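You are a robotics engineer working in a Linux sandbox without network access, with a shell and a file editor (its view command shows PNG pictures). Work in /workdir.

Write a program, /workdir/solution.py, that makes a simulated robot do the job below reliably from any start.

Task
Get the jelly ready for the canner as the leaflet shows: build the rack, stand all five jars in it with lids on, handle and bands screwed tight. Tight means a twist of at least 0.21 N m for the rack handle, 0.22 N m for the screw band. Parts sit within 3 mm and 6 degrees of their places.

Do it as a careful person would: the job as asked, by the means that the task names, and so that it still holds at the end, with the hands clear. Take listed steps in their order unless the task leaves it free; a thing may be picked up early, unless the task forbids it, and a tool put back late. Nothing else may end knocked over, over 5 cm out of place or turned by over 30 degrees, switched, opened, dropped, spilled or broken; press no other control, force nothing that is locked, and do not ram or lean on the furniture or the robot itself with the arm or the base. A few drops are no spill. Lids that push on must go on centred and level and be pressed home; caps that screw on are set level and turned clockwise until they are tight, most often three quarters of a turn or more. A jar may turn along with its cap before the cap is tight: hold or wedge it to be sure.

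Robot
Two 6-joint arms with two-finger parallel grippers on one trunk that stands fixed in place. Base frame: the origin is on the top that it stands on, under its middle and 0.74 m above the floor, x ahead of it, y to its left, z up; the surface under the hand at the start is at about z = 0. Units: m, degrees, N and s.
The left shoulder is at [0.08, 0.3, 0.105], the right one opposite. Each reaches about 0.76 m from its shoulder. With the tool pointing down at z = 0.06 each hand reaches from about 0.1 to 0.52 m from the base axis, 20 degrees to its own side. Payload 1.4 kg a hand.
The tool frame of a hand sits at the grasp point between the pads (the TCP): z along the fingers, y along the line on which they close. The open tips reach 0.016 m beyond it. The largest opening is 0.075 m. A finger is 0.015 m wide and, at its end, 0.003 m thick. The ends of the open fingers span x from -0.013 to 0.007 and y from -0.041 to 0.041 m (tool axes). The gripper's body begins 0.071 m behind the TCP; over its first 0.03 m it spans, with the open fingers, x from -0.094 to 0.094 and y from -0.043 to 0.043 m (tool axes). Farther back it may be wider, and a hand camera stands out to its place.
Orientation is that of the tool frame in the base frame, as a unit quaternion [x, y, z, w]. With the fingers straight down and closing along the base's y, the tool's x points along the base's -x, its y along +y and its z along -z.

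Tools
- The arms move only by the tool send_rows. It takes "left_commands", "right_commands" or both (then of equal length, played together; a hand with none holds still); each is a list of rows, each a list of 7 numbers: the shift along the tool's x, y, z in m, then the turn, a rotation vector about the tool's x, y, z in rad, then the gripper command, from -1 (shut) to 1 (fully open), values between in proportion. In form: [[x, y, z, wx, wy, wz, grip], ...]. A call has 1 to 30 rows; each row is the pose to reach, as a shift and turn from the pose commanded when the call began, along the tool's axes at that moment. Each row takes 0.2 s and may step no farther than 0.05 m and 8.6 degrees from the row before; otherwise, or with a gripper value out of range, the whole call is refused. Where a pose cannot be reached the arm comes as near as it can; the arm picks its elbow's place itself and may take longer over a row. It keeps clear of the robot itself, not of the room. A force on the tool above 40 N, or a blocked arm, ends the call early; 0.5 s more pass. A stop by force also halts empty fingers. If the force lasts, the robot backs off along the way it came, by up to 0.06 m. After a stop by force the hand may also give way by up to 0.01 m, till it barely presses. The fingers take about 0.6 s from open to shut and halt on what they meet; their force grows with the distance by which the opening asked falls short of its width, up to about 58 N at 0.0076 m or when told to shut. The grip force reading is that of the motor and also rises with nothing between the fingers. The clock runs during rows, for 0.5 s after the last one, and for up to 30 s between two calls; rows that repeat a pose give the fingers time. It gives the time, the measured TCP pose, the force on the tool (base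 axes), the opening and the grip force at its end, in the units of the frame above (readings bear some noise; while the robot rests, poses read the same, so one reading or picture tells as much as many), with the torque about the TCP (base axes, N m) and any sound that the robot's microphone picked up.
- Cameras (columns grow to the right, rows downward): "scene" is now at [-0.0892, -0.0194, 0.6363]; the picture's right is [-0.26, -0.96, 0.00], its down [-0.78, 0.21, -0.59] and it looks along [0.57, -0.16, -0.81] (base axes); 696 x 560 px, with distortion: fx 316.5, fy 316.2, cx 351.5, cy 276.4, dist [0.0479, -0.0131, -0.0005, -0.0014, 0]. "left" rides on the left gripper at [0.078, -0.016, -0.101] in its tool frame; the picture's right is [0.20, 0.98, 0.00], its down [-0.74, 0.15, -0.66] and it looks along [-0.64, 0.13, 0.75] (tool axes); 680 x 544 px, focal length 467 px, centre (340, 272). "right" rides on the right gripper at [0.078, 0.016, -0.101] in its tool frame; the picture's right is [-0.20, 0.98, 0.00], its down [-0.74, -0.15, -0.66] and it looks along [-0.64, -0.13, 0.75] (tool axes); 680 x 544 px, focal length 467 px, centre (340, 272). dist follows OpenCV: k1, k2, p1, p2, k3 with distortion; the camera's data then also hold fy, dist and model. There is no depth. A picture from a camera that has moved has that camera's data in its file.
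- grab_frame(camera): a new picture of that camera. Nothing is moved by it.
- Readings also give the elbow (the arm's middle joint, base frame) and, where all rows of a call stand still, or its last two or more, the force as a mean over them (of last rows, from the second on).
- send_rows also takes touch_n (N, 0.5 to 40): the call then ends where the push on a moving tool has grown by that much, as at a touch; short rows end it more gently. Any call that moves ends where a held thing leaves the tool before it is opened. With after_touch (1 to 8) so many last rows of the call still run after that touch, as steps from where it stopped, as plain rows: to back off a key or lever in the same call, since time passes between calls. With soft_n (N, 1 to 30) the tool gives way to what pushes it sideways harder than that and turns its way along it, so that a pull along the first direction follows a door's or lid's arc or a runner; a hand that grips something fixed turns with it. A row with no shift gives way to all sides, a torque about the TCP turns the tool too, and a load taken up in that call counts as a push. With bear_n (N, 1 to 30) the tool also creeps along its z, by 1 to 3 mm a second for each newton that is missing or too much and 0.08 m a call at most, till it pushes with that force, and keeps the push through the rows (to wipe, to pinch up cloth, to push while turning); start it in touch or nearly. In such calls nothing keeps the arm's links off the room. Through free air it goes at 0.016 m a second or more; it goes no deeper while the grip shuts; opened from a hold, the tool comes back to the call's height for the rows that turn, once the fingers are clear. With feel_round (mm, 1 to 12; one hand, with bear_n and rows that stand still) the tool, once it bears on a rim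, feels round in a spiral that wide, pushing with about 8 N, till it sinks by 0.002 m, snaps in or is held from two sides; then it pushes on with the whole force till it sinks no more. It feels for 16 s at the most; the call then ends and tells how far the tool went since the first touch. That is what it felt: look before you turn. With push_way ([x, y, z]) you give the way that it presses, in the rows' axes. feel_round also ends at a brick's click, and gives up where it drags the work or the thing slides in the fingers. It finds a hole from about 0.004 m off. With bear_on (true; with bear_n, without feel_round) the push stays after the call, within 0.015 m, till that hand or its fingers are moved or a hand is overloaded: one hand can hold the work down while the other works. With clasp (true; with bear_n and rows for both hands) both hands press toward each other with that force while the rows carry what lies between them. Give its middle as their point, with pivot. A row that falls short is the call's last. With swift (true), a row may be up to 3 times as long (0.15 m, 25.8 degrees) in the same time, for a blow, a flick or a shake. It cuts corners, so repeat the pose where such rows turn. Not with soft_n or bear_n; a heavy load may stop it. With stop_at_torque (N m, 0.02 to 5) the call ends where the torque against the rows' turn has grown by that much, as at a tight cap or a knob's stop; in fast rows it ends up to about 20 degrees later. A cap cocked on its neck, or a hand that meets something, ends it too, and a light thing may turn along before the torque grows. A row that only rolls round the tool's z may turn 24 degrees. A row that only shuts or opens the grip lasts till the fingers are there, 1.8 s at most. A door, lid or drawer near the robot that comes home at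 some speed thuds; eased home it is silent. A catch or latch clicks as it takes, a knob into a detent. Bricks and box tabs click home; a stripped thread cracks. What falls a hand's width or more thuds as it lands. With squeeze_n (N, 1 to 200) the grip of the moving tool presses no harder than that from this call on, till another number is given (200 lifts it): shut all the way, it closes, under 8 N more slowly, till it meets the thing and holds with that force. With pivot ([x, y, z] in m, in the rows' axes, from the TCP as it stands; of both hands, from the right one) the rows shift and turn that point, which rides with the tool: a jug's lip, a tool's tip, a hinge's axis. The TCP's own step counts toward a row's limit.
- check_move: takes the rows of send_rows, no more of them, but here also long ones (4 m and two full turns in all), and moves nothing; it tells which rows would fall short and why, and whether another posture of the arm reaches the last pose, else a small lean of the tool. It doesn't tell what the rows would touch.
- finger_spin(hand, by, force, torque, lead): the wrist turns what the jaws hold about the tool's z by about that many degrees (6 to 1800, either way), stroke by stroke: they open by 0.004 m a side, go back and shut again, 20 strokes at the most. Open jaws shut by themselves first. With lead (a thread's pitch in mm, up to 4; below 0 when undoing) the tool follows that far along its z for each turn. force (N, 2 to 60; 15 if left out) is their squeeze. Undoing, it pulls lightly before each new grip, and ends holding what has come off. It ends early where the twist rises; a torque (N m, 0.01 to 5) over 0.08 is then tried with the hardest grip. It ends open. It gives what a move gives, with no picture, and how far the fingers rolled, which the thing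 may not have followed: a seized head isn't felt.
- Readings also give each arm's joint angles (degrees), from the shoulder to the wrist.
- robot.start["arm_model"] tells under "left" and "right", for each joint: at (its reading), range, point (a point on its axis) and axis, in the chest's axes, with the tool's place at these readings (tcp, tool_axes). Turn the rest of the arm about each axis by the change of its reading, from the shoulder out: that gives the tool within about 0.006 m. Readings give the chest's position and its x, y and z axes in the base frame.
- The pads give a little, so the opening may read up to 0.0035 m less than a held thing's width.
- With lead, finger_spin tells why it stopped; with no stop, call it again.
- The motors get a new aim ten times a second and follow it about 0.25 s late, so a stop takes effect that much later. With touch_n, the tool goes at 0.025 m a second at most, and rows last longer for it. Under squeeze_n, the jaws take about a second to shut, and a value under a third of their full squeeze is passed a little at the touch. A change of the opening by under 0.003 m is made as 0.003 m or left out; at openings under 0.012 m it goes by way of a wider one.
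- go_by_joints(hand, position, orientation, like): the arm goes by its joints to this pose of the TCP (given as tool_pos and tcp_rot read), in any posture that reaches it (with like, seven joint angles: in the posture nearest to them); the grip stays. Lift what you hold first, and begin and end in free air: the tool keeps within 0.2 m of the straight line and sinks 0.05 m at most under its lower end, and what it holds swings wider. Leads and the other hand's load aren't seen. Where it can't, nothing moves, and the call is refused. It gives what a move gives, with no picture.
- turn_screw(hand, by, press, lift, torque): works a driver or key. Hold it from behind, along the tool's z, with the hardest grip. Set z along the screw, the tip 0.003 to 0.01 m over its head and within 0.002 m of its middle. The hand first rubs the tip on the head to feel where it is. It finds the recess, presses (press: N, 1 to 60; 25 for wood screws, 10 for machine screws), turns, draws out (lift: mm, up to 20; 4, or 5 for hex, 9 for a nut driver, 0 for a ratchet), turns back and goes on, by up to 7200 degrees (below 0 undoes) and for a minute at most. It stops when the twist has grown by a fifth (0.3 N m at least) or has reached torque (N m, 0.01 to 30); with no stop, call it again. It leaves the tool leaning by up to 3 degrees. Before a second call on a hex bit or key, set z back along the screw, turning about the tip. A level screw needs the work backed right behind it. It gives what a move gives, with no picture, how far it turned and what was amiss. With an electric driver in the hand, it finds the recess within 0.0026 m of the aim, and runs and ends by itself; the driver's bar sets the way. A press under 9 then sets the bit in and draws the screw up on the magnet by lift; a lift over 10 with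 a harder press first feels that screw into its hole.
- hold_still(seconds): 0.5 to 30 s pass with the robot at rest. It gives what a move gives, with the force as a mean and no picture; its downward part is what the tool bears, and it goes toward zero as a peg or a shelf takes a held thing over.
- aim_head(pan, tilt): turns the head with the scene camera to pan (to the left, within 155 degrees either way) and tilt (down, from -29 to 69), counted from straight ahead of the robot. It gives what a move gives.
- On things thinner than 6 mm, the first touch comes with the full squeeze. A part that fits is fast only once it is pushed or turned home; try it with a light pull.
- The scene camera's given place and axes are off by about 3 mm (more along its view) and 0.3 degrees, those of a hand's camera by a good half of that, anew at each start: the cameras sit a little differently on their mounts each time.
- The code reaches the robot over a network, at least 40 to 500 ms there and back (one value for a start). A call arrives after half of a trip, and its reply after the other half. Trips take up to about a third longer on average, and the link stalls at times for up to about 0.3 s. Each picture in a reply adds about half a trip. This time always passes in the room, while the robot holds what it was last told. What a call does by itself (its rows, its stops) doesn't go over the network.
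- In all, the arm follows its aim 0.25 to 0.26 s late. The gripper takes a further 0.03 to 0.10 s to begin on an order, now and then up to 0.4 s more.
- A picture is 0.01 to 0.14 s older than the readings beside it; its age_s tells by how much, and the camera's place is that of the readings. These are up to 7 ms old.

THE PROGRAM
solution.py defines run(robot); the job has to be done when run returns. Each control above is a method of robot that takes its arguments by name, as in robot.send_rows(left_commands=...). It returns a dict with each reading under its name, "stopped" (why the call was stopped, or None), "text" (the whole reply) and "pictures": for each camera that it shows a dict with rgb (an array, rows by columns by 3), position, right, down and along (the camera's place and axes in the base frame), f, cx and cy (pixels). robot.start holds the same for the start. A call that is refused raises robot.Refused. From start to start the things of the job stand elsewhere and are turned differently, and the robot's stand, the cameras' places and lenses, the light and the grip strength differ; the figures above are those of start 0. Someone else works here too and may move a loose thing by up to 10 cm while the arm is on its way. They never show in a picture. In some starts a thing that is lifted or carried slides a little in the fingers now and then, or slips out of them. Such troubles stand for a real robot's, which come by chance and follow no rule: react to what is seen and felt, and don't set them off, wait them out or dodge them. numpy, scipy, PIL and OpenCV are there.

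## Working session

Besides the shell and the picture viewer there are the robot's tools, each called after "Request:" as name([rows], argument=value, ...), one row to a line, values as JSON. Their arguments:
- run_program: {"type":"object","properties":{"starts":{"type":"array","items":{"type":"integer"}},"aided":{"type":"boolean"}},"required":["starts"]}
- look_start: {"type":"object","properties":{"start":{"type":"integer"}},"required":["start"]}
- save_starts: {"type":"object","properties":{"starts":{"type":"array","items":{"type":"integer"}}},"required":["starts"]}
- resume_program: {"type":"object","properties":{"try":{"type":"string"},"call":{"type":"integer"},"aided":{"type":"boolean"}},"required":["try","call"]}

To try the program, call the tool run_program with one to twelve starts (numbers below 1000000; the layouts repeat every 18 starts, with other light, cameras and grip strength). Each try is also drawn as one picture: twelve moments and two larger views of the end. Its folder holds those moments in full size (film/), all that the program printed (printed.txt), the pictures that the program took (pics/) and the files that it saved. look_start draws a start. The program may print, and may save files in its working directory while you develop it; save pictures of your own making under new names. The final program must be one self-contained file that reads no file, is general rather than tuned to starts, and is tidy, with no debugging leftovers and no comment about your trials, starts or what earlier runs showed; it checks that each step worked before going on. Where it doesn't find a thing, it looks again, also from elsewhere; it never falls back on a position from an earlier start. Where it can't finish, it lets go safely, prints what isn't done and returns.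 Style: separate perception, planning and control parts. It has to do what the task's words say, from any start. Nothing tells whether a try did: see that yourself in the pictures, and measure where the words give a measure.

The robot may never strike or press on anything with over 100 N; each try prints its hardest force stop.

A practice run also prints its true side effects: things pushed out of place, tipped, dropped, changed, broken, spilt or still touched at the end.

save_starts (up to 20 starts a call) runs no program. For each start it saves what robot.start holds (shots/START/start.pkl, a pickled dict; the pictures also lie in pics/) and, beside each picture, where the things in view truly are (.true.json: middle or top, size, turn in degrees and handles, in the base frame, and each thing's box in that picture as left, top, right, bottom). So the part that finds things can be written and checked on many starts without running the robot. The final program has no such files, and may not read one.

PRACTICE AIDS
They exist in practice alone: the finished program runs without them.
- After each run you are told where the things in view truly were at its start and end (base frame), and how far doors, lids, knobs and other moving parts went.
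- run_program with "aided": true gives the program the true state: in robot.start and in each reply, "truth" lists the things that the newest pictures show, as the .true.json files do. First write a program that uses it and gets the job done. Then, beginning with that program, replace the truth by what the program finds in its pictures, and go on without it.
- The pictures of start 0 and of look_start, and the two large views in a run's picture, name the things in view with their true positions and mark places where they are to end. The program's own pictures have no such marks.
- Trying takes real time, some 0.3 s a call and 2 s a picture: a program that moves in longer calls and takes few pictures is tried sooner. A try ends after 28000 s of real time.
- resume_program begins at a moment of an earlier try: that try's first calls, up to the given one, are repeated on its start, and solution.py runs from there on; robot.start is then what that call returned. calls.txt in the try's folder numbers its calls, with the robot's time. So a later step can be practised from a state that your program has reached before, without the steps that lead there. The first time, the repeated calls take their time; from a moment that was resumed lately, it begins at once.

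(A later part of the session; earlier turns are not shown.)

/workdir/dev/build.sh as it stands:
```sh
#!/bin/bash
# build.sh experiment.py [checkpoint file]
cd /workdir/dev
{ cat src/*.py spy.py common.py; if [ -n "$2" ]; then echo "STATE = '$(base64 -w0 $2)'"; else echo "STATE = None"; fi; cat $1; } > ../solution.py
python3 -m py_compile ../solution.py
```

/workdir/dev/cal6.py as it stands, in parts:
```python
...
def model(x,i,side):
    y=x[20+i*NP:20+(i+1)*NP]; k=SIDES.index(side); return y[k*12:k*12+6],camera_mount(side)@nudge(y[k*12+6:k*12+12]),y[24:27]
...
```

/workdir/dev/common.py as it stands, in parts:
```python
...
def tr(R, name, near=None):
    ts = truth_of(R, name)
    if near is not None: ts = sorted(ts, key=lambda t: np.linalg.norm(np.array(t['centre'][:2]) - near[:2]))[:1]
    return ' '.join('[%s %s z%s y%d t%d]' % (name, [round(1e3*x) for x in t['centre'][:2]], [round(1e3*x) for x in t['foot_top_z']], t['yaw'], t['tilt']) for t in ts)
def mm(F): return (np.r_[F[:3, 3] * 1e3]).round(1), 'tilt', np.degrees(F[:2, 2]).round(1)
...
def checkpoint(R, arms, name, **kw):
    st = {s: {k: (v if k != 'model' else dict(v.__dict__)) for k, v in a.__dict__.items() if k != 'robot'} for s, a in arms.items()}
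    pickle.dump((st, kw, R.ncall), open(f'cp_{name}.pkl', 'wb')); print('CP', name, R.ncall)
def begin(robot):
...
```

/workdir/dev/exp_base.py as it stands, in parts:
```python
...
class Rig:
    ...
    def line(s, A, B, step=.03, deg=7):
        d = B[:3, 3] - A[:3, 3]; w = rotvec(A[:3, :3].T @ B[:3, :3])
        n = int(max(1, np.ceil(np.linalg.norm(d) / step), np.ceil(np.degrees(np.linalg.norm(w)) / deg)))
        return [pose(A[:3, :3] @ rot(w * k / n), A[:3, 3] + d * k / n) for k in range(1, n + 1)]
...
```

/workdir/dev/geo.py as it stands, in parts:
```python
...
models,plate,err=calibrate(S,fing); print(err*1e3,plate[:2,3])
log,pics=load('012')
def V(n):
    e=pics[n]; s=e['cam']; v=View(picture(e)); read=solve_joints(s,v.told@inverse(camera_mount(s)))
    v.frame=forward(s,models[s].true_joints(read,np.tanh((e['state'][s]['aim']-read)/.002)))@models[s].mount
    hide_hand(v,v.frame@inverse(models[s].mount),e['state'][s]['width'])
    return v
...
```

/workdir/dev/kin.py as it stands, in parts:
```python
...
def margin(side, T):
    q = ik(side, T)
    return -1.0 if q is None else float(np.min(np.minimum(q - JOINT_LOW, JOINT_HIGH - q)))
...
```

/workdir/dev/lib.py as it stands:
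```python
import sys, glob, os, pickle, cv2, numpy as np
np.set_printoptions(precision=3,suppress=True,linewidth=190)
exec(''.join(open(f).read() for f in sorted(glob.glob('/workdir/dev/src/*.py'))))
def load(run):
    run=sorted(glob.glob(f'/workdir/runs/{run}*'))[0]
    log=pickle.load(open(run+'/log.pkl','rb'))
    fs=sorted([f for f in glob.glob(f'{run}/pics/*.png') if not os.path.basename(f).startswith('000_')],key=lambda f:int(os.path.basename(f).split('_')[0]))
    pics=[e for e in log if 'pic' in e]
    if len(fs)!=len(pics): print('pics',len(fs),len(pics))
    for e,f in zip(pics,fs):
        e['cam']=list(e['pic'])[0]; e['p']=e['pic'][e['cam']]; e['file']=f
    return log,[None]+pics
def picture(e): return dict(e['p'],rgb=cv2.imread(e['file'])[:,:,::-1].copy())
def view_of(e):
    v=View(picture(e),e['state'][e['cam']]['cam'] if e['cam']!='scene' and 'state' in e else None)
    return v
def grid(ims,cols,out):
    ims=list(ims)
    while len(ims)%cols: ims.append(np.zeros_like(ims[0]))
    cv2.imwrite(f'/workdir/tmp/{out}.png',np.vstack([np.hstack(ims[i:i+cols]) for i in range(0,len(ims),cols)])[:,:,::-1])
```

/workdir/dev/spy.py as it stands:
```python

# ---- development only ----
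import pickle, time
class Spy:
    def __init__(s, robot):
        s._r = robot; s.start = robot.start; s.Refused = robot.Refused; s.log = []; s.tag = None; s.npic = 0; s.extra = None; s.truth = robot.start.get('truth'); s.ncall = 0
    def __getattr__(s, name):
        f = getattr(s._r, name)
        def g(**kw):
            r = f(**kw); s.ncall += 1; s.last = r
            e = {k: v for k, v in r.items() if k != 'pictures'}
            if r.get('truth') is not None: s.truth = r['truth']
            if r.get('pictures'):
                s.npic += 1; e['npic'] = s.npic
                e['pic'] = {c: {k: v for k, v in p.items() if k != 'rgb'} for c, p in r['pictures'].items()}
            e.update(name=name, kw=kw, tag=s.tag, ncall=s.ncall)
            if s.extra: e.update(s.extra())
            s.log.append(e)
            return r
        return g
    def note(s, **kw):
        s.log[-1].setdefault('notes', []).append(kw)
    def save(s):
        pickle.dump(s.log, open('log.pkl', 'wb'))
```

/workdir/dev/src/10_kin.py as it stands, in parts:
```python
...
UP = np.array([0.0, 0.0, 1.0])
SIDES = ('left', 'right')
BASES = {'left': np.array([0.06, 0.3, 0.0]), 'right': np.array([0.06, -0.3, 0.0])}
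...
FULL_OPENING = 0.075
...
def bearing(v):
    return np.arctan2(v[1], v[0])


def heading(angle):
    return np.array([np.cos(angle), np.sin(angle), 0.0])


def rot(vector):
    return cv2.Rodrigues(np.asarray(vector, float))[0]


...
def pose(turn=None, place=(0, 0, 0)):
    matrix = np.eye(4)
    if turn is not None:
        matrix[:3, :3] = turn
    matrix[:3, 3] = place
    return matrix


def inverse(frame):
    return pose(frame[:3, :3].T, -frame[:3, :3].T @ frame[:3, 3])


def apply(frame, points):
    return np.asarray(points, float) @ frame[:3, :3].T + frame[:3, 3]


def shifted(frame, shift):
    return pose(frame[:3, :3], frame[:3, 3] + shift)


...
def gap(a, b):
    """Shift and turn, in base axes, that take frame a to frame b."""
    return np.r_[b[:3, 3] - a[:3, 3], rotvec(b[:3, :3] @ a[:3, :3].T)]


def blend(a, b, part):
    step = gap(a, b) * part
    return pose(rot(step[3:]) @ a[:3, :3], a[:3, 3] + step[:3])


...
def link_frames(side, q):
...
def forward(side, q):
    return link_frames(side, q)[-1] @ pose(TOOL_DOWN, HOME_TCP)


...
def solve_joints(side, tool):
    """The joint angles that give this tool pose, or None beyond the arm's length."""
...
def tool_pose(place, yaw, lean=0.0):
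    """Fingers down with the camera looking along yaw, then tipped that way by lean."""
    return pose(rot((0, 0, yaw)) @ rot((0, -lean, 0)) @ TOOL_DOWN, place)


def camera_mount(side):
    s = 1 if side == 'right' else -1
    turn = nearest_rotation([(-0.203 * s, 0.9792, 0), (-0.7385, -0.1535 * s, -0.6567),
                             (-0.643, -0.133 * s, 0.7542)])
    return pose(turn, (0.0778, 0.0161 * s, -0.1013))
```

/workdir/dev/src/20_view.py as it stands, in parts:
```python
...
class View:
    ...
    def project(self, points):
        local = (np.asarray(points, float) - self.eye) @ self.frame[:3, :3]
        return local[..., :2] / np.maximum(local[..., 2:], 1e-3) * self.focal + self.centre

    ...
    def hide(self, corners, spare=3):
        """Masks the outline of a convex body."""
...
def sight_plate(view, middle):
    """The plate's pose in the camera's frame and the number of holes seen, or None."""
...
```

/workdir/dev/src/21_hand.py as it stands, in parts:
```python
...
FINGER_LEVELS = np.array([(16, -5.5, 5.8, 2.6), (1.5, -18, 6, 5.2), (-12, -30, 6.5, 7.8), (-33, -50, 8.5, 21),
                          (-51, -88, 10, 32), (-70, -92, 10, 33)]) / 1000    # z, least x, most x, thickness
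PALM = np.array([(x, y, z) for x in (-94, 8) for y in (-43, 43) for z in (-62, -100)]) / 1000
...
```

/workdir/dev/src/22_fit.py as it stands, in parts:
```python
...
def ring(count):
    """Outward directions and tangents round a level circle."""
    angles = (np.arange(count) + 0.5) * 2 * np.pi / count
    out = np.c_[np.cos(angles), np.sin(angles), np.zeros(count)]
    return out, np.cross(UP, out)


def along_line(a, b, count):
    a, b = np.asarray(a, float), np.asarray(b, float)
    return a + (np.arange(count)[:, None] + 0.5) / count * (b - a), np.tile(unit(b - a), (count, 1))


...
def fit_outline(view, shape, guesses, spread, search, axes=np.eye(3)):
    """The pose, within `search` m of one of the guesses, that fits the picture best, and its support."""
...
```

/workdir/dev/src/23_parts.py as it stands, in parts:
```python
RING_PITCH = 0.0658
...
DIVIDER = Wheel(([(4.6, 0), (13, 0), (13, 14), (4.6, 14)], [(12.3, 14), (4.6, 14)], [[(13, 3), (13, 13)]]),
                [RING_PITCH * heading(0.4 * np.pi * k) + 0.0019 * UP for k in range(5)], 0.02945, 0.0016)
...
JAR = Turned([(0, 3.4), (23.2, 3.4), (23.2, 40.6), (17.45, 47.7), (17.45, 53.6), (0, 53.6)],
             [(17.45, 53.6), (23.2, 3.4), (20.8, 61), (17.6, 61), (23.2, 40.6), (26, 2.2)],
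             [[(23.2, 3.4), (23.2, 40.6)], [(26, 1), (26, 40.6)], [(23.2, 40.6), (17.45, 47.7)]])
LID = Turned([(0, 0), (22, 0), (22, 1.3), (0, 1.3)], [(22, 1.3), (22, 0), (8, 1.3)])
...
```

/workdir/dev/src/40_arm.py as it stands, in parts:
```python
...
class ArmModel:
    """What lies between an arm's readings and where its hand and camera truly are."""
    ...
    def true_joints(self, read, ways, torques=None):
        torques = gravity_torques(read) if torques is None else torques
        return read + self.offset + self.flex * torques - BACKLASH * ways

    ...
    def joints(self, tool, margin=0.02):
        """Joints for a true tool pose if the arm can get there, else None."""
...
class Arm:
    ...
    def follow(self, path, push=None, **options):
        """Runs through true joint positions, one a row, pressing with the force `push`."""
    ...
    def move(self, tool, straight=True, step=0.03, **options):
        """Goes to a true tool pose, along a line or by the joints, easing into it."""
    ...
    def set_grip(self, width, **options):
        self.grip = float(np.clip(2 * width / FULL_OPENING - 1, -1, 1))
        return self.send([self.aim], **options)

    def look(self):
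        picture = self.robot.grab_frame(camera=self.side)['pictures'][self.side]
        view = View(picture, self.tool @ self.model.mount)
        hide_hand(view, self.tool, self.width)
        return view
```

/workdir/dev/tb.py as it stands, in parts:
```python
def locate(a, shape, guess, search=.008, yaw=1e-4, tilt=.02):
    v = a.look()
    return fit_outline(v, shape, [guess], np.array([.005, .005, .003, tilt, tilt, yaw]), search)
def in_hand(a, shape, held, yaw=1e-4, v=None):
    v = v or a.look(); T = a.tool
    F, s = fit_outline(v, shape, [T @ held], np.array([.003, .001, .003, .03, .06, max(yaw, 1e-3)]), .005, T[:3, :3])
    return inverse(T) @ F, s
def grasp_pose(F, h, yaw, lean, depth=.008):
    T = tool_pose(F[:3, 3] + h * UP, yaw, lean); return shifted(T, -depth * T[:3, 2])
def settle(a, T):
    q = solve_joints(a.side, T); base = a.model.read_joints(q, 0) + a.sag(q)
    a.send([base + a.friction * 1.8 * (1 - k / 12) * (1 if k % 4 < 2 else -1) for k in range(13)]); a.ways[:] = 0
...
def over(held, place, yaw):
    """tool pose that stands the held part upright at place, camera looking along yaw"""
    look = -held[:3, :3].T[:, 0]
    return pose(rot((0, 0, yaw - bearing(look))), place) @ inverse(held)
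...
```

Request:
resume_program(try="018_start2", call=151, aided=true)

```text
start 2: the program ran to its end; ended at 336 s after 49 calls; force stops 0; side effects: none; picture: runs/019_start2/film.png
truly, at the start (base frame, m): canning rack plate middle [0.345, -0.128, 0.026], turned -2.0 degrees; rack spacer middle [0.394, -0.289, 0.021], turned 89.0 degrees; jar divider middle [0.396, -0.416, 0.015], turned -90.0 degrees; small jelly jar middle [0.472, 0.253, 0.039], turned -90.0 degrees; flat jar lid middle [0.397, 0.077, 0.019], turned -90.0 degrees; small jelly jar middle [0.472, 0.165, 0.039], turned -90.0 degrees; flat jar lid middle [0.322, 0.253, 0.019], turned -90.0 degrees; small jelly jar middle [0.472, 0.077, 0.039], turned -90.0 degrees; flat jar lid middle [0.322, 0.165, 0.019], turned -90.0 degrees; small jelly jar middle [0.397, 0.253, 0.039], turned -90.0 degrees; flat jar lid middle [0.322, 0.077, 0.019], turned -90.0 degrees; small jelly jar middle [0.397, 0.165, 0.039], turned -90.0 degrees; flat jar lid middle [0.247, 0.253, 0.019], turned -90.0 degrees; rack handle middle [0.476, -0.528, 0.064], turned -90.0 degrees; screw band middle [0.199, 0.17, 0.012], turned 175.0 degrees; screw band middle [0.15, 0.085, 0.007], turned -103.0 degrees
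truly, at the end (base frame, m): canning rack plate middle [0.338, -0.131, 0.026], turned -25.0 degrees; rack spacer middle [0.338, -0.131, 0.019], turned 95.0 degrees; jar divider middle [0.343, -0.128, 0.039], turned -61.0 degrees; small jelly jar middle [0.472, 0.253, 0.039], turned -90.0 degrees; flat jar lid middle [0.397, 0.077, 0.019], turned -90.0 degrees; small jelly jar middle [0.472, 0.165, 0.039], turned -90.0 degrees; flat jar lid middle [0.322, 0.253, 0.019], turned -90.0 degrees; small jelly jar middle [0.472, 0.077, 0.039], turned -90.0 degrees; flat jar lid middle [0.322, 0.165, 0.019], turned -90.0 degrees; small jelly jar middle [0.397, 0.253, 0.039], turned -90.0 degrees; flat jar lid middle [0.322, 0.077, 0.019], turned -90.0 degrees; small jelly jar middle [0.397, 0.165, 0.039], turned -90.0 degrees; flat jar lid middle [0.247, 0.253, 0.019], turned -90.0 degrees; rack handle middle [0.338, -0.131, 0.102], turned -77.0 degrees; screw band middle [0.199, 0.17, 0.012], turned 175.0 degrees; screw band middle [0.15, 0.085, 0.007], turned -103.0 degrees
0.0304
  0 got -0.0 Tz 0.07 Fz 13.5 yaw -42.0 [-1.0] []
  2 got -0.1 Tz 0.25 Fz 10.4 yaw -42.0 [-1.0] []
  4 got -0.7 Tz 0.44 Fz 13.0 yaw -42.0 [-1.0] []
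  6 got -2.2 Tz 0.45 Fz 12.6 yaw -42.0 [-1.0] []
  8 got -4.5 Tz 0.44 Fz 11.2 yaw -43.0 [-1.0] []
  10 got -6.8 Tz 0.42 Fz 12.6 yaw -43.0 [-1.0] []
  12 got -8.7 Tz 0.40 Fz 11.0 yaw -43.0 [-1.0] []
  14 got -10.1 Tz 0.51 Fz 13.6 yaw -44.0 [-1.0] []
  16 got -11.6 Tz 0.58 Fz 12.4 yaw -44.0 [-1.0] []
  18 got -13.6 Tz 0.64 Fz 12.7 yaw -45.0 [-1.0] []
  20 got -15.3 Tz 0.64 Fz 13.2 yaw -46.0 [-1.0] []
  24 got -18.7 Tz 0.68 Fz 12.5 yaw -49.0 [-1.0] []
  28 got -23.2 Tz 0.64 Fz 12.7 yaw -52.0 [-4.0] []
  32 got -27.4 Tz 0.61 Fz 11.9 yaw -52.0 [-4.0] []
  36 got -30.9 Tz 0.65 Fz 13.3 yaw -53.0 [-4.0] []
  40 got -35.2 Tz 0.61 Fz 11.2 yaw -57.0 [-7.0] []
  44 got -39.6 Tz 0.60 Fz 11.6 yaw -61.0 [-10.0] []
  48 got -43.9 Tz 0.62 Fz 16.2 yaw -65.0 [-14.0] []
  52 got -47.8 Tz 0.60 Fz 14.7 yaw -69.0 [-18.0] []
  56 got -52.3 Tz 0.49 Fz 11.1 yaw -74.0 [-22.0] []
  60 got -56.1 Tz 0.56 Fz 16.9 yaw -77.0 [-25.0] []
[handle [338, -131] z[46, 158] y-77 t0] [plate [338, -131] z[0, 53] y-25 t0] [divider [343, -128] z[32, 46] y-61 t0]
```

```bash
cd /workdir/dev; cat > /tmp/o.py <<'E'
__name__='x'
exec(open('/workdir/dev/geo.py').read())
print(len(pics)); ims=[]
for n in range(len(pics)-8,len(pics)):
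    e=pics[n]; v=V(n); read=e['state']['left']['read']; T=forward('left',models['left'].true_joints(read,0))
    im=(255*(v.rgb/255.)**.55).astype(np.uint8).copy()
    def box(lo,hi,col):
        C=np.array([(x,y,z) for x in (lo[0],hi[0]) for y in (lo[1],hi[1]) for z in (lo[2],hi[2])])/1e3; px=v.project(apply(T,C)).round().astype(int)
        for i in range(8):
            for j in (1,2,4):
                if not i&j: cv2.line(im,tuple(px[i]),tuple(px[i|j]),col,1)
    box((-94,-43,-100),(8,43,-62),(255,255,0)); box((64,-34,-130),(98,2,-90),(255,0,0))
    ims.append(im[::-1,::-1][60:,40:640])
grid(ims[:6],3,'c1')
E
python3 /tmp/o.py
```

```text
[0.363 1.678 0.559 0.873 1.581 0.985 0.745 1.49  0.41  1.871 0.57  0.634 0.31  0.114 0.777 0.321 0.349 0.322] [0.324 0.056]
63
```

View /workdir/tmp/c1.png

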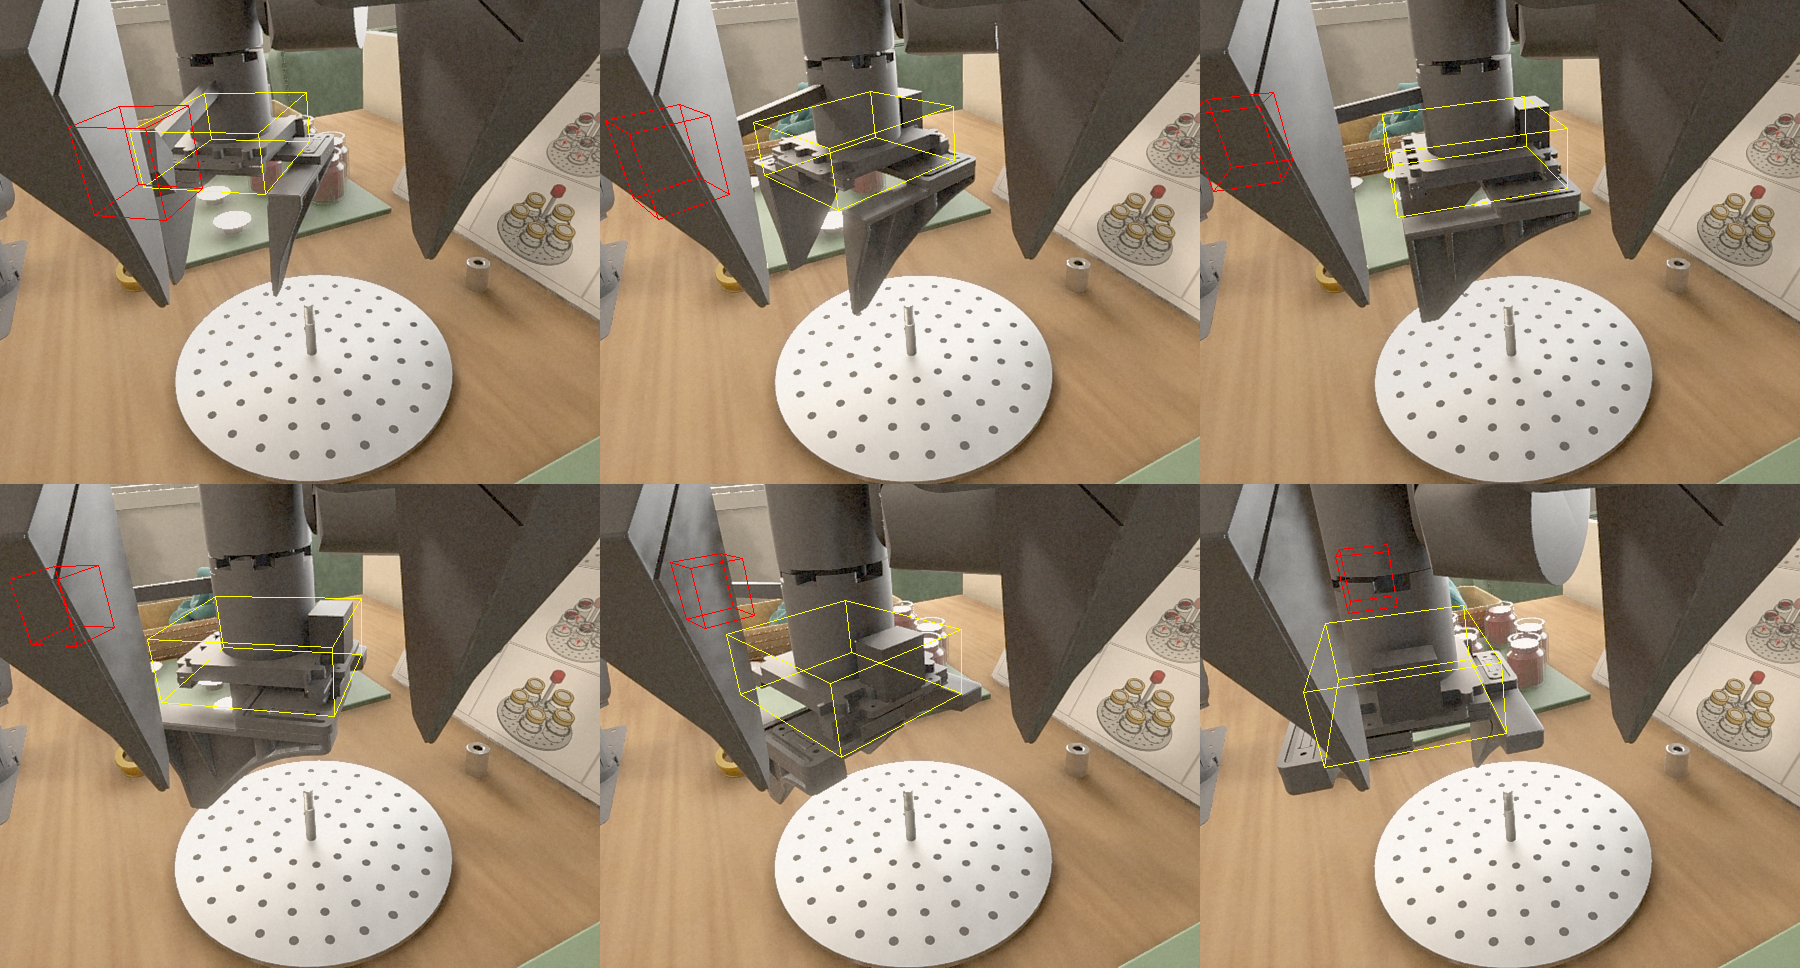

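```bash
cd /workdir/dev; cat > src/00_head.py <<'E'
import heapq
import itertools
from dataclasses import dataclass, field
from functools import cache

import cv2
import numpy as np
from scipy.optimize import least_squares, linear_sum_assignment
from scipy.spatial import cKDTree
from scipy.spatial.transform import Rotation

E
cat > src/30_room.py <<'E'
# ---------------------------------------------------------------------------
# Planning: free space and routes through it
# ---------------------------------------------------------------------------

def box_points(low, high, step=0.009):
    """Points on the faces of a box."""
    ticks = [np.linspace(a, b, int(abs(b - a) / step) + 2) for a, b in zip(low, high)]
    points = np.stack(np.meshgrid(*ticks), -1).reshape(-1, 3)
    return points[np.any((points == low) | (points == high), axis=1)]


def tube_points(a, b, radius, step=0.02):
    """Points on the wall of a tube from a to b."""
    middles, ways = along_line(a, b, int(np.linalg.norm(np.subtract(b, a)) / step) + 2)
    across = np.linalg.svd(ways[:1])[2][1:]
    return (middles[:, None] + radius * ring(10)[0][:, :2] @ across).reshape(-1, 3)


@cache
def hand_points(side, width):
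    """Points on the hand's skin, in tool axes."""
    pieces = [box_points(PALM.min(0), PALM.max(0), 0.012),
              box_points((0.062, -0.018, -0.13), (0.098, 0.018, -0.086), 0.012) + camera_mount(side)[:3, 3] * (0, 1, 0),
              tube_points((0.07, 0, -0.11), (-0.02, 0, -0.13), 0.008),
              tube_points((-0.044, 0, -0.1), (-0.044, 0, -0.2), 0.033)]
    for z in np.linspace(0.0155, -0.07, 15):
        low, high, thick = (np.interp(-z, -FINGER_LEVELS[:, 0], FINGER_LEVELS[:, k]) for k in (1, 2, 3))
        for y in (width / 2, width / 2 + thick):
            line = np.linspace((low, y, z), (high, y, z), int((high - low) / 0.008) + 2)
            pieces += [line, line * (1, -1, 1)]
    return np.vstack(pieces)


FOREARM = np.vstack([tube_points((0.06, 0, 0.425), (0.28, 0, 0.429), 0.04),
                     tube_points((0.02, -0.05, 0.369), (0.02, 0.05, 0.369), 0.05)])
WRIST = np.vstack([tube_points((0.24, 0, 0.355), (0.37, 0, 0.355), 0.034),
                   tube_points((0.265, -0.045, 0.429), (0.265, 0.045, 0.429), 0.036)])


class Heights:
    """The height of whatever stands on each spot of the table, each thing grown by a margin."""

    CELL = 0.002
    CORNER = np.array([-0.6, -1.1])

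    def __init__(self, columns, margin):
        """A column is its ground outline, a radius round that, and its height."""
        self.top = np.full((1100, 800), 0.4 * margin, np.float32)
        for outline, radius, height in sorted(columns, key=lambda column: column[2]):
            cells = np.round((np.reshape(outline, (-1, 3))[:, :2] - self.CORNER) / self.CELL * 8).astype(np.int32)
            wide, top = (radius + margin) / self.CELL, height + (margin if height > 0.012 else 0.4 * margin)
            if len(cells) == 1:
                cv2.circle(self.top, tuple(cells[0]), round(8 * wide), top, -1, shift=3)
            else:
                cv2.fillConvexPoly(self.top, cells, top, shift=3)
                cv2.polylines(self.top, [cells], True, top, round(2 * wide), shift=3)

    def under(self, points):
        cells = ((points[..., :2] - self.CORNER) / self.CELL + 0.5).astype(int)
        return self.top[np.clip(cells[..., 1], 0, 1099), np.clip(cells[..., 0], 0, 799)]

    def clear(self, points):
        return bool(np.all(points[:, 2] > self.under(points)))


class Mover:
    """An arm with a certain opening and cargo, for asking where it may be."""

    def __init__(self, model, width, cargo=None):
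        self.model, self.side = model, model.side
        self.points = hand_points(self.side, round(width, 3))
        if cargo is not None:
            self.points = np.vstack([self.points, cargo])

    def fits(self, tool, heights, margin=0.03):
        """The joints for this pose if it is in reach and touches nothing, else None."""
        q = self.model.joints(tool, margin)
        if q is None or not heights.clear(apply(tool, self.points)):
            return None
        links = link_frames(self.side, q)
        return q if heights.clear(np.vstack([apply(links[2], FOREARM), apply(links[3], WRIST)])) else None

    def polar(self, tool):
        """A pose as its bearing from the arm's base and the same pose swung to bearing zero."""
        swing = bearing(tool[:3, 3] - BASES[self.side])
        return swing, pose(rot((0, 0, -swing))) @ shifted(tool, -BASES[self.side])

    def unfold(self, swing, tool):
        return pose(rot((0, 0, swing)), BASES[self.side]) @ tool

    def sweep(self, a, b, heights):
        """Joints along the arc from one pose to another, or None if something is in the way."""
        (swing_a, flat_a), (swing_b, flat_b) = self.polar(a), self.polar(b)
        parts = np.linspace(0, 1, int(travel(a, b) / 0.012) + 2)
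        path = [None] * len(parts)
        for k in sorted(range(len(parts)), key=lambda k: -(k & -k)):
            tool = self.unfold(swing_a + (swing_b - swing_a) * parts[k], blend(flat_a, flat_b, parts[k]))
            path[k] = self.fits(tool, heights, 0.01)
            if path[k] is None:
                return None
        return path if np.abs(np.diff(path, axis=0)).max() < 0.3 else None

    def waypoints(self, start, goal, heights, level):
        """Poses to pass through: over either end, drawn in or raised. Unless level, also tipped up."""
        (swing_a, flat_a), (swing_b, flat_b) = self.polar(start), self.polar(goal)
        turns = [flat_a[:3, :3], flat_b[:3, :3]]
        if level:
            turns.append(rot((0, 0, -bearing(flat_a[:3, 1]) + np.pi / 2)) @ turns[0])
        else:
            turns += [tool_pose(0, 0, lean)[:3, :3] for lean in (0.1, 0.5)]
        poses = [shifted(end, rise * UP) for end in (start, goal) for rise in (0.015, 0.03, 0.06, 0.09)]
        for swing, radius in ((swing_a, flat_a[0, 3]), (swing_b, flat_b[0, 3])):
            poses += [self.unfold(swing, pose(turn, (r, 0, z))) for turn in turns
                      for r in (radius, radius - 0.04, 0.18, 0.25, 0.32, 0.4) for z in (0.11, 0.14, 0.17, 0.21, 0.25)]
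        return [tool for tool in poses if self.fits(tool, heights) is not None]

    def route(self, start, goal, heights, level=False):
        """The shortest free way by a few waypoints, as a list of legs of joints, or None."""
        if (direct := self.sweep(start, goal, heights)) is not None:
            return [direct]
        nodes = [start, goal] + self.waypoints(start, goal, heights, level)
        marks = np.array([apply(node, REACH_MARKS) for node in nodes])
        lengths = np.linalg.norm(marks[:, None] - marks, axis=3).max(2) + 0.04
        legs, queue = {0: []}, [(lengths[0, k] + lengths[k, 1], lengths[0, k], 0, k) for k in range(2, len(nodes))]
        heapq.heapify(queue)
        for _ in range(2500):
            if not queue:
                break
            _, length, a, b = heapq.heappop(queue)
            if b in legs or (leg := self.sweep(nodes[a], nodes[b], heights)) is None:
                continue
            legs[b] = legs[a] + [leg]
            if b == 1:
                return legs[b]
            for k in set(range(len(nodes))) - set(legs):
                heapq.heappush(queue, (length + lengths[b, k] + lengths[k, 1], length + lengths[b, k], b, k))
        return None


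REACH_MARKS = np.array([(0, 0, 0.02), (0.1, 0, -0.1), (-0.1, 0.05, -0.06), (-0.1, -0.05, -0.06)])


def travel(a, b):
    """How far the hand's outermost corners move from one pose to another."""
    return np.linalg.norm(apply(a, REACH_MARKS) - apply(b, REACH_MARKS), axis=1).max()


E
cat > /tmp/o.py <<'E'
exec(open('/workdir/dev/lib.py').read())
import time
print(len(hand_points('right',.05)),len(FOREARM),len(WRIST))
cols=[(np.array([.345,-.128,0]),.016,.158),(np.array([.345,-.128,0]),.104,.036)]
t=time.time(); H=Heights(cols,.012); print(time.time()-t)
m=Mover(ArmModel('right',camera_mount('right')),.05)
A=tool_pose((.472,.077,.12),.74,.45); B=tool_pose((.39,-.2,.11),.3,.45)
t=time.time(); 
for i in range(100): q=m.fits(A,H)
print((time.time()-t)*10,'ms',q,m.fits(B,H))
t=time.time(); r=m.route(A,B,H,True); print(time.time()-t,[ (len(l),forward('right',l[-1])[:3,3]) for l in r])
E
python3 /tmp/o.py
```

```text
1018 200 140
0.0009222030639648438
0.01862049102783203 ms None NoneTraceback (most recent call last):
  File "/tmp/o.py", line 11, in <module>
    t=time.time(); r=m.route(A,B,H,True); print(time.time()-t,[ (len(l),forward('right',l[-1])[:3,3]) for l in r])
                                                                                                               ^
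TypeError: 'NoneType' object is not iterable
```

```bash
cd /workdir/dev; cat >> tb.py <<'E'
def columns(R, P, things, jars=()):
    cols = [(BASES[s], .055, .25) for s in SIDES] + [(np.zeros(3), .055, .05), (np.zeros(3), .035, .7), (P, .016, .158), (P, .104, .006)]
    cols += [(np.array([(.55 + d, y, 0) for y in (-.35, .1)]), .005, d * 2 + .02) for d in np.arange(0, .16, .01)]
    return cols + [(p, r, h) for p, r, h in things]
def drive(a, legs):
    for leg in legs:
        leg = np.array(leg); n = int(1.4 * len(leg) * .012 / .035) + 2
        parts = np.sin(np.linspace(0, np.pi / 2, n + 1)[1:] * .9) / np.sin(.45 * np.pi) * (len(leg) - 1)
        if not a.follow([np.array([np.interp(t, np.arange(len(leg)), c) for c in leg.T]) for t in parts]): print('STOP', a.stopped); return False
    return True
def goto(a, T, cols, width, cargo=None):
    m = Mover(a.model, width, cargo)
    for margin in (.012, .006, .002):
        H = Heights(cols, margin)
        if m.fits(a.tool, H, 0) is None or m.fits(T, H, 0) is None: continue
        legs = m.route(a.tool, T, H, cargo is not None)
        if legs: return drive(a, legs)
    raise RuntimeError('no route %s %s' % (m.fits(a.tool, H, 0), m.fits(T, H, 0)))
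def stances(a, F, h, depth, width, lean, cols, offsets):
    m = Mover(a.model, width); H = Heights(cols, .003); b = bearing(F[:3, 3] - BASES[a.side]); out = []
    for d in sorted(range(-120, 121, 10), key=abs):
        T = grasp_pose(F, h, b + np.radians(d), lean, depth)
        if all(m.fits(shifted(T, up * UP - back * T[:3, 2]), H) is not None for up, back in offsets): out.append(d)
    return out
def cargo_of(held, r, h): return apply(held, tube_points((0, 0, -.002), (0, 0, h), r, .008))
def pick2(R, a, shape, F, h, width, yaw, lean, cols, squeeze, depth, opening=.016, tilt=.02):
    T = grasp_pose(F, h, yaw, lean, depth); a.grip = min(1, 2 * (width + opening) / FULL_OPENING - 1)
    goto(a, shifted(T, -.06 * T[:3, 2]), cols, width + opening)
    for back in (.06, .03):
        if back < .06: a.move(shifted(T, -back * T[:3, 2]))
        F, s = locate(a, shape, F, tilt=tilt); print(' seen', *mm(F), round(s, 2)); T = grasp_pose(F, h, yaw, lean, depth)
    a.move(T, step=.01); print(' at', gap(T, a.tool)[:3] * 1e3)
    held = inverse(a.tool) @ F
    a.set_grip(0, squeeze_n=squeeze); print(' grip', a.width, R.last[a.side + '_grasp_force'], a.stopped, gap(T, a.tool)[:3] * 1e3)
    a.move(shifted(T, .02 * UP - .01 * T[:3, 2]), step=.015)
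    h2, s = in_hand(a, shape, held); print(' held', gap(held, h2)[:3] * 1e3, np.degrees(gap(held, h2)[3:]), round(s, 2), a.stopped)
    return h2
def lower(R, a, held, place, yaw, start, force, name):
    S = over(held, place + start * UP, yaw); T = over(held, place, yaw); n = int(start / .003) + 2
    for part in np.array_split(np.linspace(0, 1, n + 1)[1:], max(1, n // 5)):
        a.follow([solve_joints(a.side, blend(S, T, t)) for t in part]); print('  down', ((a.tool @ held)[:3, 3] - place) * 1e3, a.force, a.stopped)
    q = solve_joints(a.side, T); a.follow([q, q], push=-force * UP); print('  press', ((a.tool @ held)[:3, 3] - place) * 1e3, a.force, a.stopped)
    a.look(); print('  ', tr(R, name, place))
E
cat > t5_.py <<'E'
def run(robot):
    R, arms, kw = begin(robot); plate, T0, P = kw['plate'], kw['T0'], kw['P']; a = arms['right']
    try:
        b = lambda p: bearing(p - BASES[a.side]); b0 = b(P)
        a.set_grip(.075); a.move(tool_pose(P + .17 * UP - .11 * heading(b0), b0, .15))
        v = a.look(); r = sight_plate(v, P); seen = v.frame @ r[0]; P = seen[:3, 3] * (1, 1, 0); print('plate', r[1], *mm(seen))
        D, s = fit_outline(v, DIVIDER, [pose(rot((0, 0, np.radians(54))), P + .032 * UP)], np.array([.002, .002, .002, .01, .01, .05]), .003)
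        print('div', *mm(D), np.degrees(bearing(D[:3, 0])), s)
        ringp = [apply(D, RING_PITCH * heading(.4 * np.pi * k)) * (1, 1, 0) + .006 * UP for k in range(5)]
        jars = [np.array([x, y, 0]) for x, y in ((.472, .253), (.472, .165), (.397, .253), (.397, .165))]
        lids = [np.array([x, y, 0]) for x, y in ((.397, .077), (.322, .253), (.322, .165), (.247, .253))]
        things = [(j, .026, .07) for j in jars] + [(l, .022, .021) for l in lids]
        cols = columns(R, P, things + [(P, .097, .036)])
        F = pose(place=(.470, .078, .008)); lean = np.radians(27)
        print('src', stances(a, F, .055, .008, .06, lean, cols, ((0, 0), (0, .06), (.02, .01))))
        opts = [stances(a, pose(place=p), .055, .008, .055, lean, cols, ((0, 0), (.04, 0))) for p in ringp]; print(opts)
        k = 1; yaw = b(ringp[k]) + np.radians(opts[k][0]); R.tag = 'jar'
        held = pick2(R, a, JAR, F, .055, .044, b(F[:3, 3]), lean, cols, 25, .008); a.load = 1.3
        goto(a, over(held, ringp[k] + .05 * UP, yaw), cols, .044, cargo_of(held, .026, .06))
        for it in range(2):
            v = a.look(); r = sight_plate(v, P); held, s = in_hand(a, JAR, held, v=v); sh = np.zeros(3)
            if r: sh = (v.frame @ r[0])[:3, 3] - P - .006 * UP
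            print(' over', r and r[1], sh * 1e3, ((a.tool @ held)[:3, 3] - ringp[k]) * 1e3, np.degrees((a.tool @ held)[:2, 2]), round(s, 2), tr(R, 'jar', ringp[k]))
            if it == 0: settle(a, over(held, ringp[k] + sh + .036 * UP, yaw))
        lower(R, a, held, ringp[k] + sh, yaw, .036, 3, 'jelly'); a.load = 0
        a.follow([a.q], push=np.zeros(3)); a.set_grip(.056); a.move(shifted(a.tool, -.04 * a.tool[:3, 2]), step=.015)
        J, s = locate(a, JAR, pose(place=ringp[k])); print(' jar', *mm(J), round(s, 2), ringp[k] * 1e3, tr(R, 'jelly', ringp[k]))
        checkpoint(R, arms, 'jar', P=P, ringp=ringp, J=J, things=things)
        R.tag = 'lid'; cols = columns(R, P, things + [(P, .097, .036)]); cols2 = cols + [(J[:3, 3], .026, .068)]
        F = pose(place=(.320, .078, .017)); lean = np.radians(12); top = J[:3, 3] * (1, 1, 0) + .068 * UP
        o1 = stances(a, F, .0007, .012, .06, lean, cols2, ((0, 0), (0, .06), (.02, .01))); o2 = stances(a, pose(place=top), .0007, .012, .056, lean, cols, ((0, 0), (.03, 0))); print(o1, o2)
        held = pick2(R, a, LID, F, .0007, .044, b(F[:3, 3]) + np.radians(o1[0]), lean, cols2, 8, .012); yaw = b(top) + np.radians(o2[0])
        goto(a, over(held, top + .03 * UP, yaw), cols2, .044, cargo_of(held, .022, .002))
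        for it in range(2):
            v = a.look(); held, s = in_hand(a, LID, held, v=v); v.hide(apply(a.tool @ held, ring(20)[0] * .022))
            J, s2 = fit_outline(v, JAR, [J], np.array([.003, .003, .002, .01, .01, 1e-4]), .004); top = apply(J, (0, 0, .0615))
            print(' over', *mm(J), round(s2, 2), ((a.tool @ held)[:3, 3] - top) * 1e3, np.degrees((a.tool @ held)[:2, 2]), round(s, 2), tr(R, 'lid', top), tr(R, 'jelly', top))
            if it == 0: settle(a, over(held, top + .008 * UP, yaw))
        lower(R, a, held, top, yaw, .008, 2, 'lid')
        a.follow([a.q], push=np.zeros(3)); a.set_grip(.056); a.move(shifted(a.tool, -.03 * a.tool[:3, 2]), step=.015)
        L, s = locate(a, LID, pose(place=top)); print(' lid', *mm(L), round(s, 2), tr(R, 'lid', top), tr(R, 'jelly', top))
        checkpoint(R, arms, 'lid', P=P, ringp=ringp, J=J, L=L, things=things)
    finally:
        R.save()
E
cat tb.py t5_.py > t5.py; ./build.sh t5.py ../runs/018_start2/cp_tight.pkl
```

```text
(no output)
```

Request:
resume_program(try="018_start2", call=151, aided=true)

```text
start 2: the program crashed; ended at 307 s after 12 calls; force stops 0; side effects: none; picture: runs/020_start2/film.png
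truly, at the start (base frame, m): canning rack plate middle [0.345, -0.128, 0.026], turned -2.0 degrees; rack spacer middle [0.394, -0.289, 0.021], turned 89.0 degrees; jar divider middle [0.396, -0.416, 0.015], turned -90.0 degrees; small jelly jar middle [0.472, 0.253, 0.039], turned -90.0 degrees; flat jar lid middle [0.397, 0.077, 0.019], turned -90.0 degrees; small jelly jar middle [0.472, 0.165, 0.039], turned -90.0 degrees; flat jar lid middle [0.322, 0.253, 0.019], turned -90.0 degrees; small jelly jar middle [0.472, 0.077, 0.039], turned -90.0 degrees; flat jar lid middle [0.322, 0.165, 0.019], turned -90.0 degrees; small jelly jar middle [0.397, 0.253, 0.039], turned -90.0 degrees; flat jar lid middle [0.322, 0.077, 0.019], turned -90.0 degrees; small jelly jar middle [0.397, 0.165, 0.039], turned -90.0 degrees; flat jar lid middle [0.247, 0.253, 0.019], turned -90.0 degrees; rack handle middle [0.476, -0.528, 0.064], turned -90.0 degrees; screw band middle [0.199, 0.17, 0.012], turned 175.0 degrees; screw band middle [0.15, 0.085, 0.007], turned -103.0 degrees
truly, at the end (base frame, m): canning rack plate middle [0.344, -0.129, 0.026], turned -1.0 degrees; rack spacer middle [0.344, -0.129, 0.019], turned 120.0 degrees; jar divider middle [0.347, -0.124, 0.039], turned -36.0 degrees; small jelly jar middle [0.472, 0.253, 0.039], turned -90.0 degrees; flat jar lid middle [0.397, 0.077, 0.019], turned -90.0 degrees; small jelly jar middle [0.472, 0.165, 0.039], turned -90.0 degrees; flat jar lid middle [0.322, 0.253, 0.019], turned -90.0 degrees; small jelly jar middle [0.453, 0.098, 0.039], turned -85.0 degrees; flat jar lid middle [0.322, 0.165, 0.019], turned -90.0 degrees; small jelly jar middle [0.397, 0.253, 0.039], turned -90.0 degrees; flat jar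 lid middle [0.322, 0.077, 0.019], turned -90.0 degrees; small jelly jar middle [0.397, 0.165, 0.039], turned -90.0 degrees; flat jar lid middle [0.247, 0.253, 0.019], turned -90.0 degrees; screw band middle [0.199, 0.17, 0.012], turned 175.0 degrees; screw band middle [0.15, 0.085, 0.007], turned -103.0 degrees; screw band middle [0.2, -0.343, 0.015], turned -7.0 degrees
plate 45 [ 341.6 -128.5    6.1] tilt [ 0.1 -0. ]
div [ 341.1 -128.3   33. ] tilt [-0.1 -0.2] 54.53659372127112 0.6735157668282352
src []
[[], [-90, -100], [-10, -20], [60, 70, 80], []]
 seen [476.   72.4   8.1] tilt [ 0.3 -0.2] 0.14
 seen [482.1  66.7   8.3] tilt [ 0.3 -0.2] 0.19
 at [ 5.6  2.1 16.4]
 grip 0.0 29.3 None [ 3.9  2.6 -3.2]
 held [-1.8  0.1 -1.9] [0.2 1.8 0. ] 0.09 None
Traceback (most recent call last):
  File "solution.py", line 1061, in run
    goto(a, over(held, ringp[k] + .05 * UP, yaw), cols, .044, cargo_of(held, .026, .06))
    ~~~~^^^^^^^^^^^^^^^^^^^^^^^^^^^^^^^^^^^^^^^^^^^^^^^^^^^^^^^^^^^^^^^^^^^^^^^^^^^^^^^^
  File "solution.py", line 1017, in goto
    raise RuntimeError('no route %s %s' % (m.fits(a.tool, H, 0), m.fits(T, H, 0)))
RuntimeError: no route None [ 0.9  0.3 -0.1 -0.1  0.5  1.7]
```

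```bash
cd /workdir/dev; python3 - <<'E'
s=open('tb.py').read()
s=s.replace("""        F, s = locate(a, shape, F, tilt=tilt); print(' seen', *mm(F), round(s, 2)); T = grasp_pose(F, h, yaw, lean, depth)
""","""        for tries in range(4):
            v = a.look(); sp = np.array([.005, .005, .003, tilt, tilt, 1e-4]); F2, s = fit_outline(v, shape, [F], sp, .008)
            if s < .45: F2, s = fit_outline(v, shape, [shifted(F, (x, y, 0)) for x in (-.03, 0, .03) for y in (-.03, 0, .03)], sp * (3, 3, .5, 1, 1, 1), .015)
            moved = np.linalg.norm(gap(F, F2)[:3]); F = F2; print(' seen', *mm(F), round(s, 2)); T = grasp_pose(F, h, yaw, lean, depth)
            if moved < .004: break
            a.move(shifted(T, -back * T[:3, 2]))
""")
open('tb.py','w').write(s)
s=open('t5_.py').read()
s=s.replace("k = 1;","k = 2;").replace("lean = np.radians(27)","lean = np.radians(30)").replace("cols = columns(R, P, things + [(P, .097, .036)])\n        F = pose(place=(.470","cols = columns(R, P, things + [(P, .097, .036)])\n        F = pose(place=(.470")
open('t5_.py','w').write(s)
E
cat tb.py t5_.py > t5.py; ./build.sh t5.py ../runs/018_start2/cp_tight.pkl
```

```text
(no output)
```

Request:
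resume_program(try="018_start2", call=151, aided=true)

```text
start 2: the program crashed; ended at 343 s after 36 calls; force stops 0; side effects: jr lid3 is still touched; picture: runs/021_start2/film.png
truly, at the start (base frame, m): canning rack plate middle [0.345, -0.128, 0.026], turned -2.0 degrees; rack spacer middle [0.394, -0.289, 0.021], turned 89.0 degrees; jar divider middle [0.396, -0.416, 0.015], turned -90.0 degrees; small jelly jar middle [0.472, 0.253, 0.039], turned -90.0 degrees; flat jar lid middle [0.397, 0.077, 0.019], turned -90.0 degrees; small jelly jar middle [0.472, 0.165, 0.039], turned -90.0 degrees; flat jar lid middle [0.322, 0.253, 0.019], turned -90.0 degrees; small jelly jar middle [0.472, 0.077, 0.039], turned -90.0 degrees; flat jar lid middle [0.322, 0.165, 0.019], turned -90.0 degrees; small jelly jar middle [0.397, 0.253, 0.039], turned -90.0 degrees; flat jar lid middle [0.322, 0.077, 0.019], turned -90.0 degrees; small jelly jar middle [0.397, 0.165, 0.039], turned -90.0 degrees; flat jar lid middle [0.247, 0.253, 0.019], turned -90.0 degrees; rack handle middle [0.476, -0.528, 0.064], turned -90.0 degrees; screw band middle [0.199, 0.17, 0.012], turned 175.0 degrees; screw band middle [0.15, 0.085, 0.007], turned -103.0 degrees
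truly, at the end (base frame, m): canning rack plate middle [0.344, -0.129, 0.026], turned -1.0 degrees; rack spacer middle [0.344, -0.129, 0.019], turned 120.0 degrees; jar divider middle [0.347, -0.124, 0.039], turned -36.0 degrees; small jelly jar middle [0.472, 0.253, 0.039], turned -90.0 degrees; flat jar lid middle [0.396, 0.076, 0.019], turned -90.0 degrees; small jelly jar middle [0.472, 0.165, 0.039], turned -90.0 degrees; flat jar lid middle [0.322, 0.253, 0.019], turned -90.0 degrees; small jelly jar middle [0.28, -0.149, 0.037], turned -99.0 degrees; flat jar lid middle [0.322, 0.165, 0.019], turned -90.0 degrees; small jelly jar middle [0.397, 0.253, 0.039], turned -90.0 degrees; flat jar lid middle [0.321, 0.076, 0.047], turned -90.0 degrees; small jelly jar middle [0.397, 0.165, 0.039], turned -90.0 degrees; flat jar lid middle [0.247, 0.253, 0.019], turned -90.0 degrees; rack handle middle [0.344, -0.129, 0.102], turned -42.0 degrees; screw band middle [0.199, 0.17, 0.012], turned 175.0 degrees; screw band middle [0.15, 0.085, 0.007], turned -103.0 degrees
plate 44 [ 341.3 -128.2    6. ] tilt [ 0.2 -0. ]
div [ 340.8 -128.    32.9] tilt [-0.  -0.2] 54.58529662454715 0.6626296233780741
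src [0, -10, 10, -20, 20]
[[], [-90, -100], [0, -10, -20, -30], [60, 70, 80], []]
 seen [450.3 102.    9.4] tilt [ 0.  -0.2] 0.78
 seen [449.3 102.5   9.7] tilt [-0.1 -0.3] 0.78
 seen [449.7 102.1  10.1] tilt [-0.  -0.3] 0.79
 at [3.7 2.4 5.9]
 grip 0.0415 25.3 None [3.7 3.  6.4]
 held [ 0.8 -0.9  0. ] [ 0.2  0.3 -0. ] 0.71 None
 over None [0. 0. 0.] [-0.7 -0.  52.7] [ 0.2 -0. ] 0.68 [jar [279, -151] z[56, 119] y-99 t0]
 over 17 [-0.6  0.2  0.4] [-2.4 -1.7 35.7] [0.2 0.2] 0.63 [jar [279, -152] z[40, 103] y-100 t1]
  down [-0.9 -1.6 15.5] [1.  0.9 0.5] None
  down [-0.3  0.5  1.2] [ 1.  -1.4  1.5] None
  press [-0.4  0.8  0.9] [-1.6  0.2  1.5] None
   [jelly [280, -149] z[6, 68] y-99 t0]
 jar [ 278.4 -148.9    7. ] tilt [-0.1 -0. ] 0.63 [ 278.5 -149.     6. ] [jelly [280, -149] z[6, 68] y-99 t0]
CP jar 178
[0, -10, 10, -20, 20, -30, 30, -40, 40, -50, 50, -60, 60, -70, 70, -80, 80] []
 seen [318.9  79.7  19.6] tilt [-0.1 -0.3] 0.83
 seen [319.1  79.2  20.1] tilt [-0.1 -0.4] 0.82
 at [0.6 0.6 1.3]
 grip 0.0426 10.5 None [ 0.7  0.2 -1.7]
 held [-1.6 -0.4 -3.1] [ 0.  -0.8 -0. ] 0.72 None
Traceback (most recent call last):
  File "solution.py", line 1079, in run
    held = pick2(R, a, LID, F, .0007, .044, b(F[:3, 3]) + np.radians(o1[0]), lean, cols2, 8, .012); yaw = b(top) + np.radians(o2[0])
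                                                                                                                              ~~^^^
IndexError: list index out of range
```

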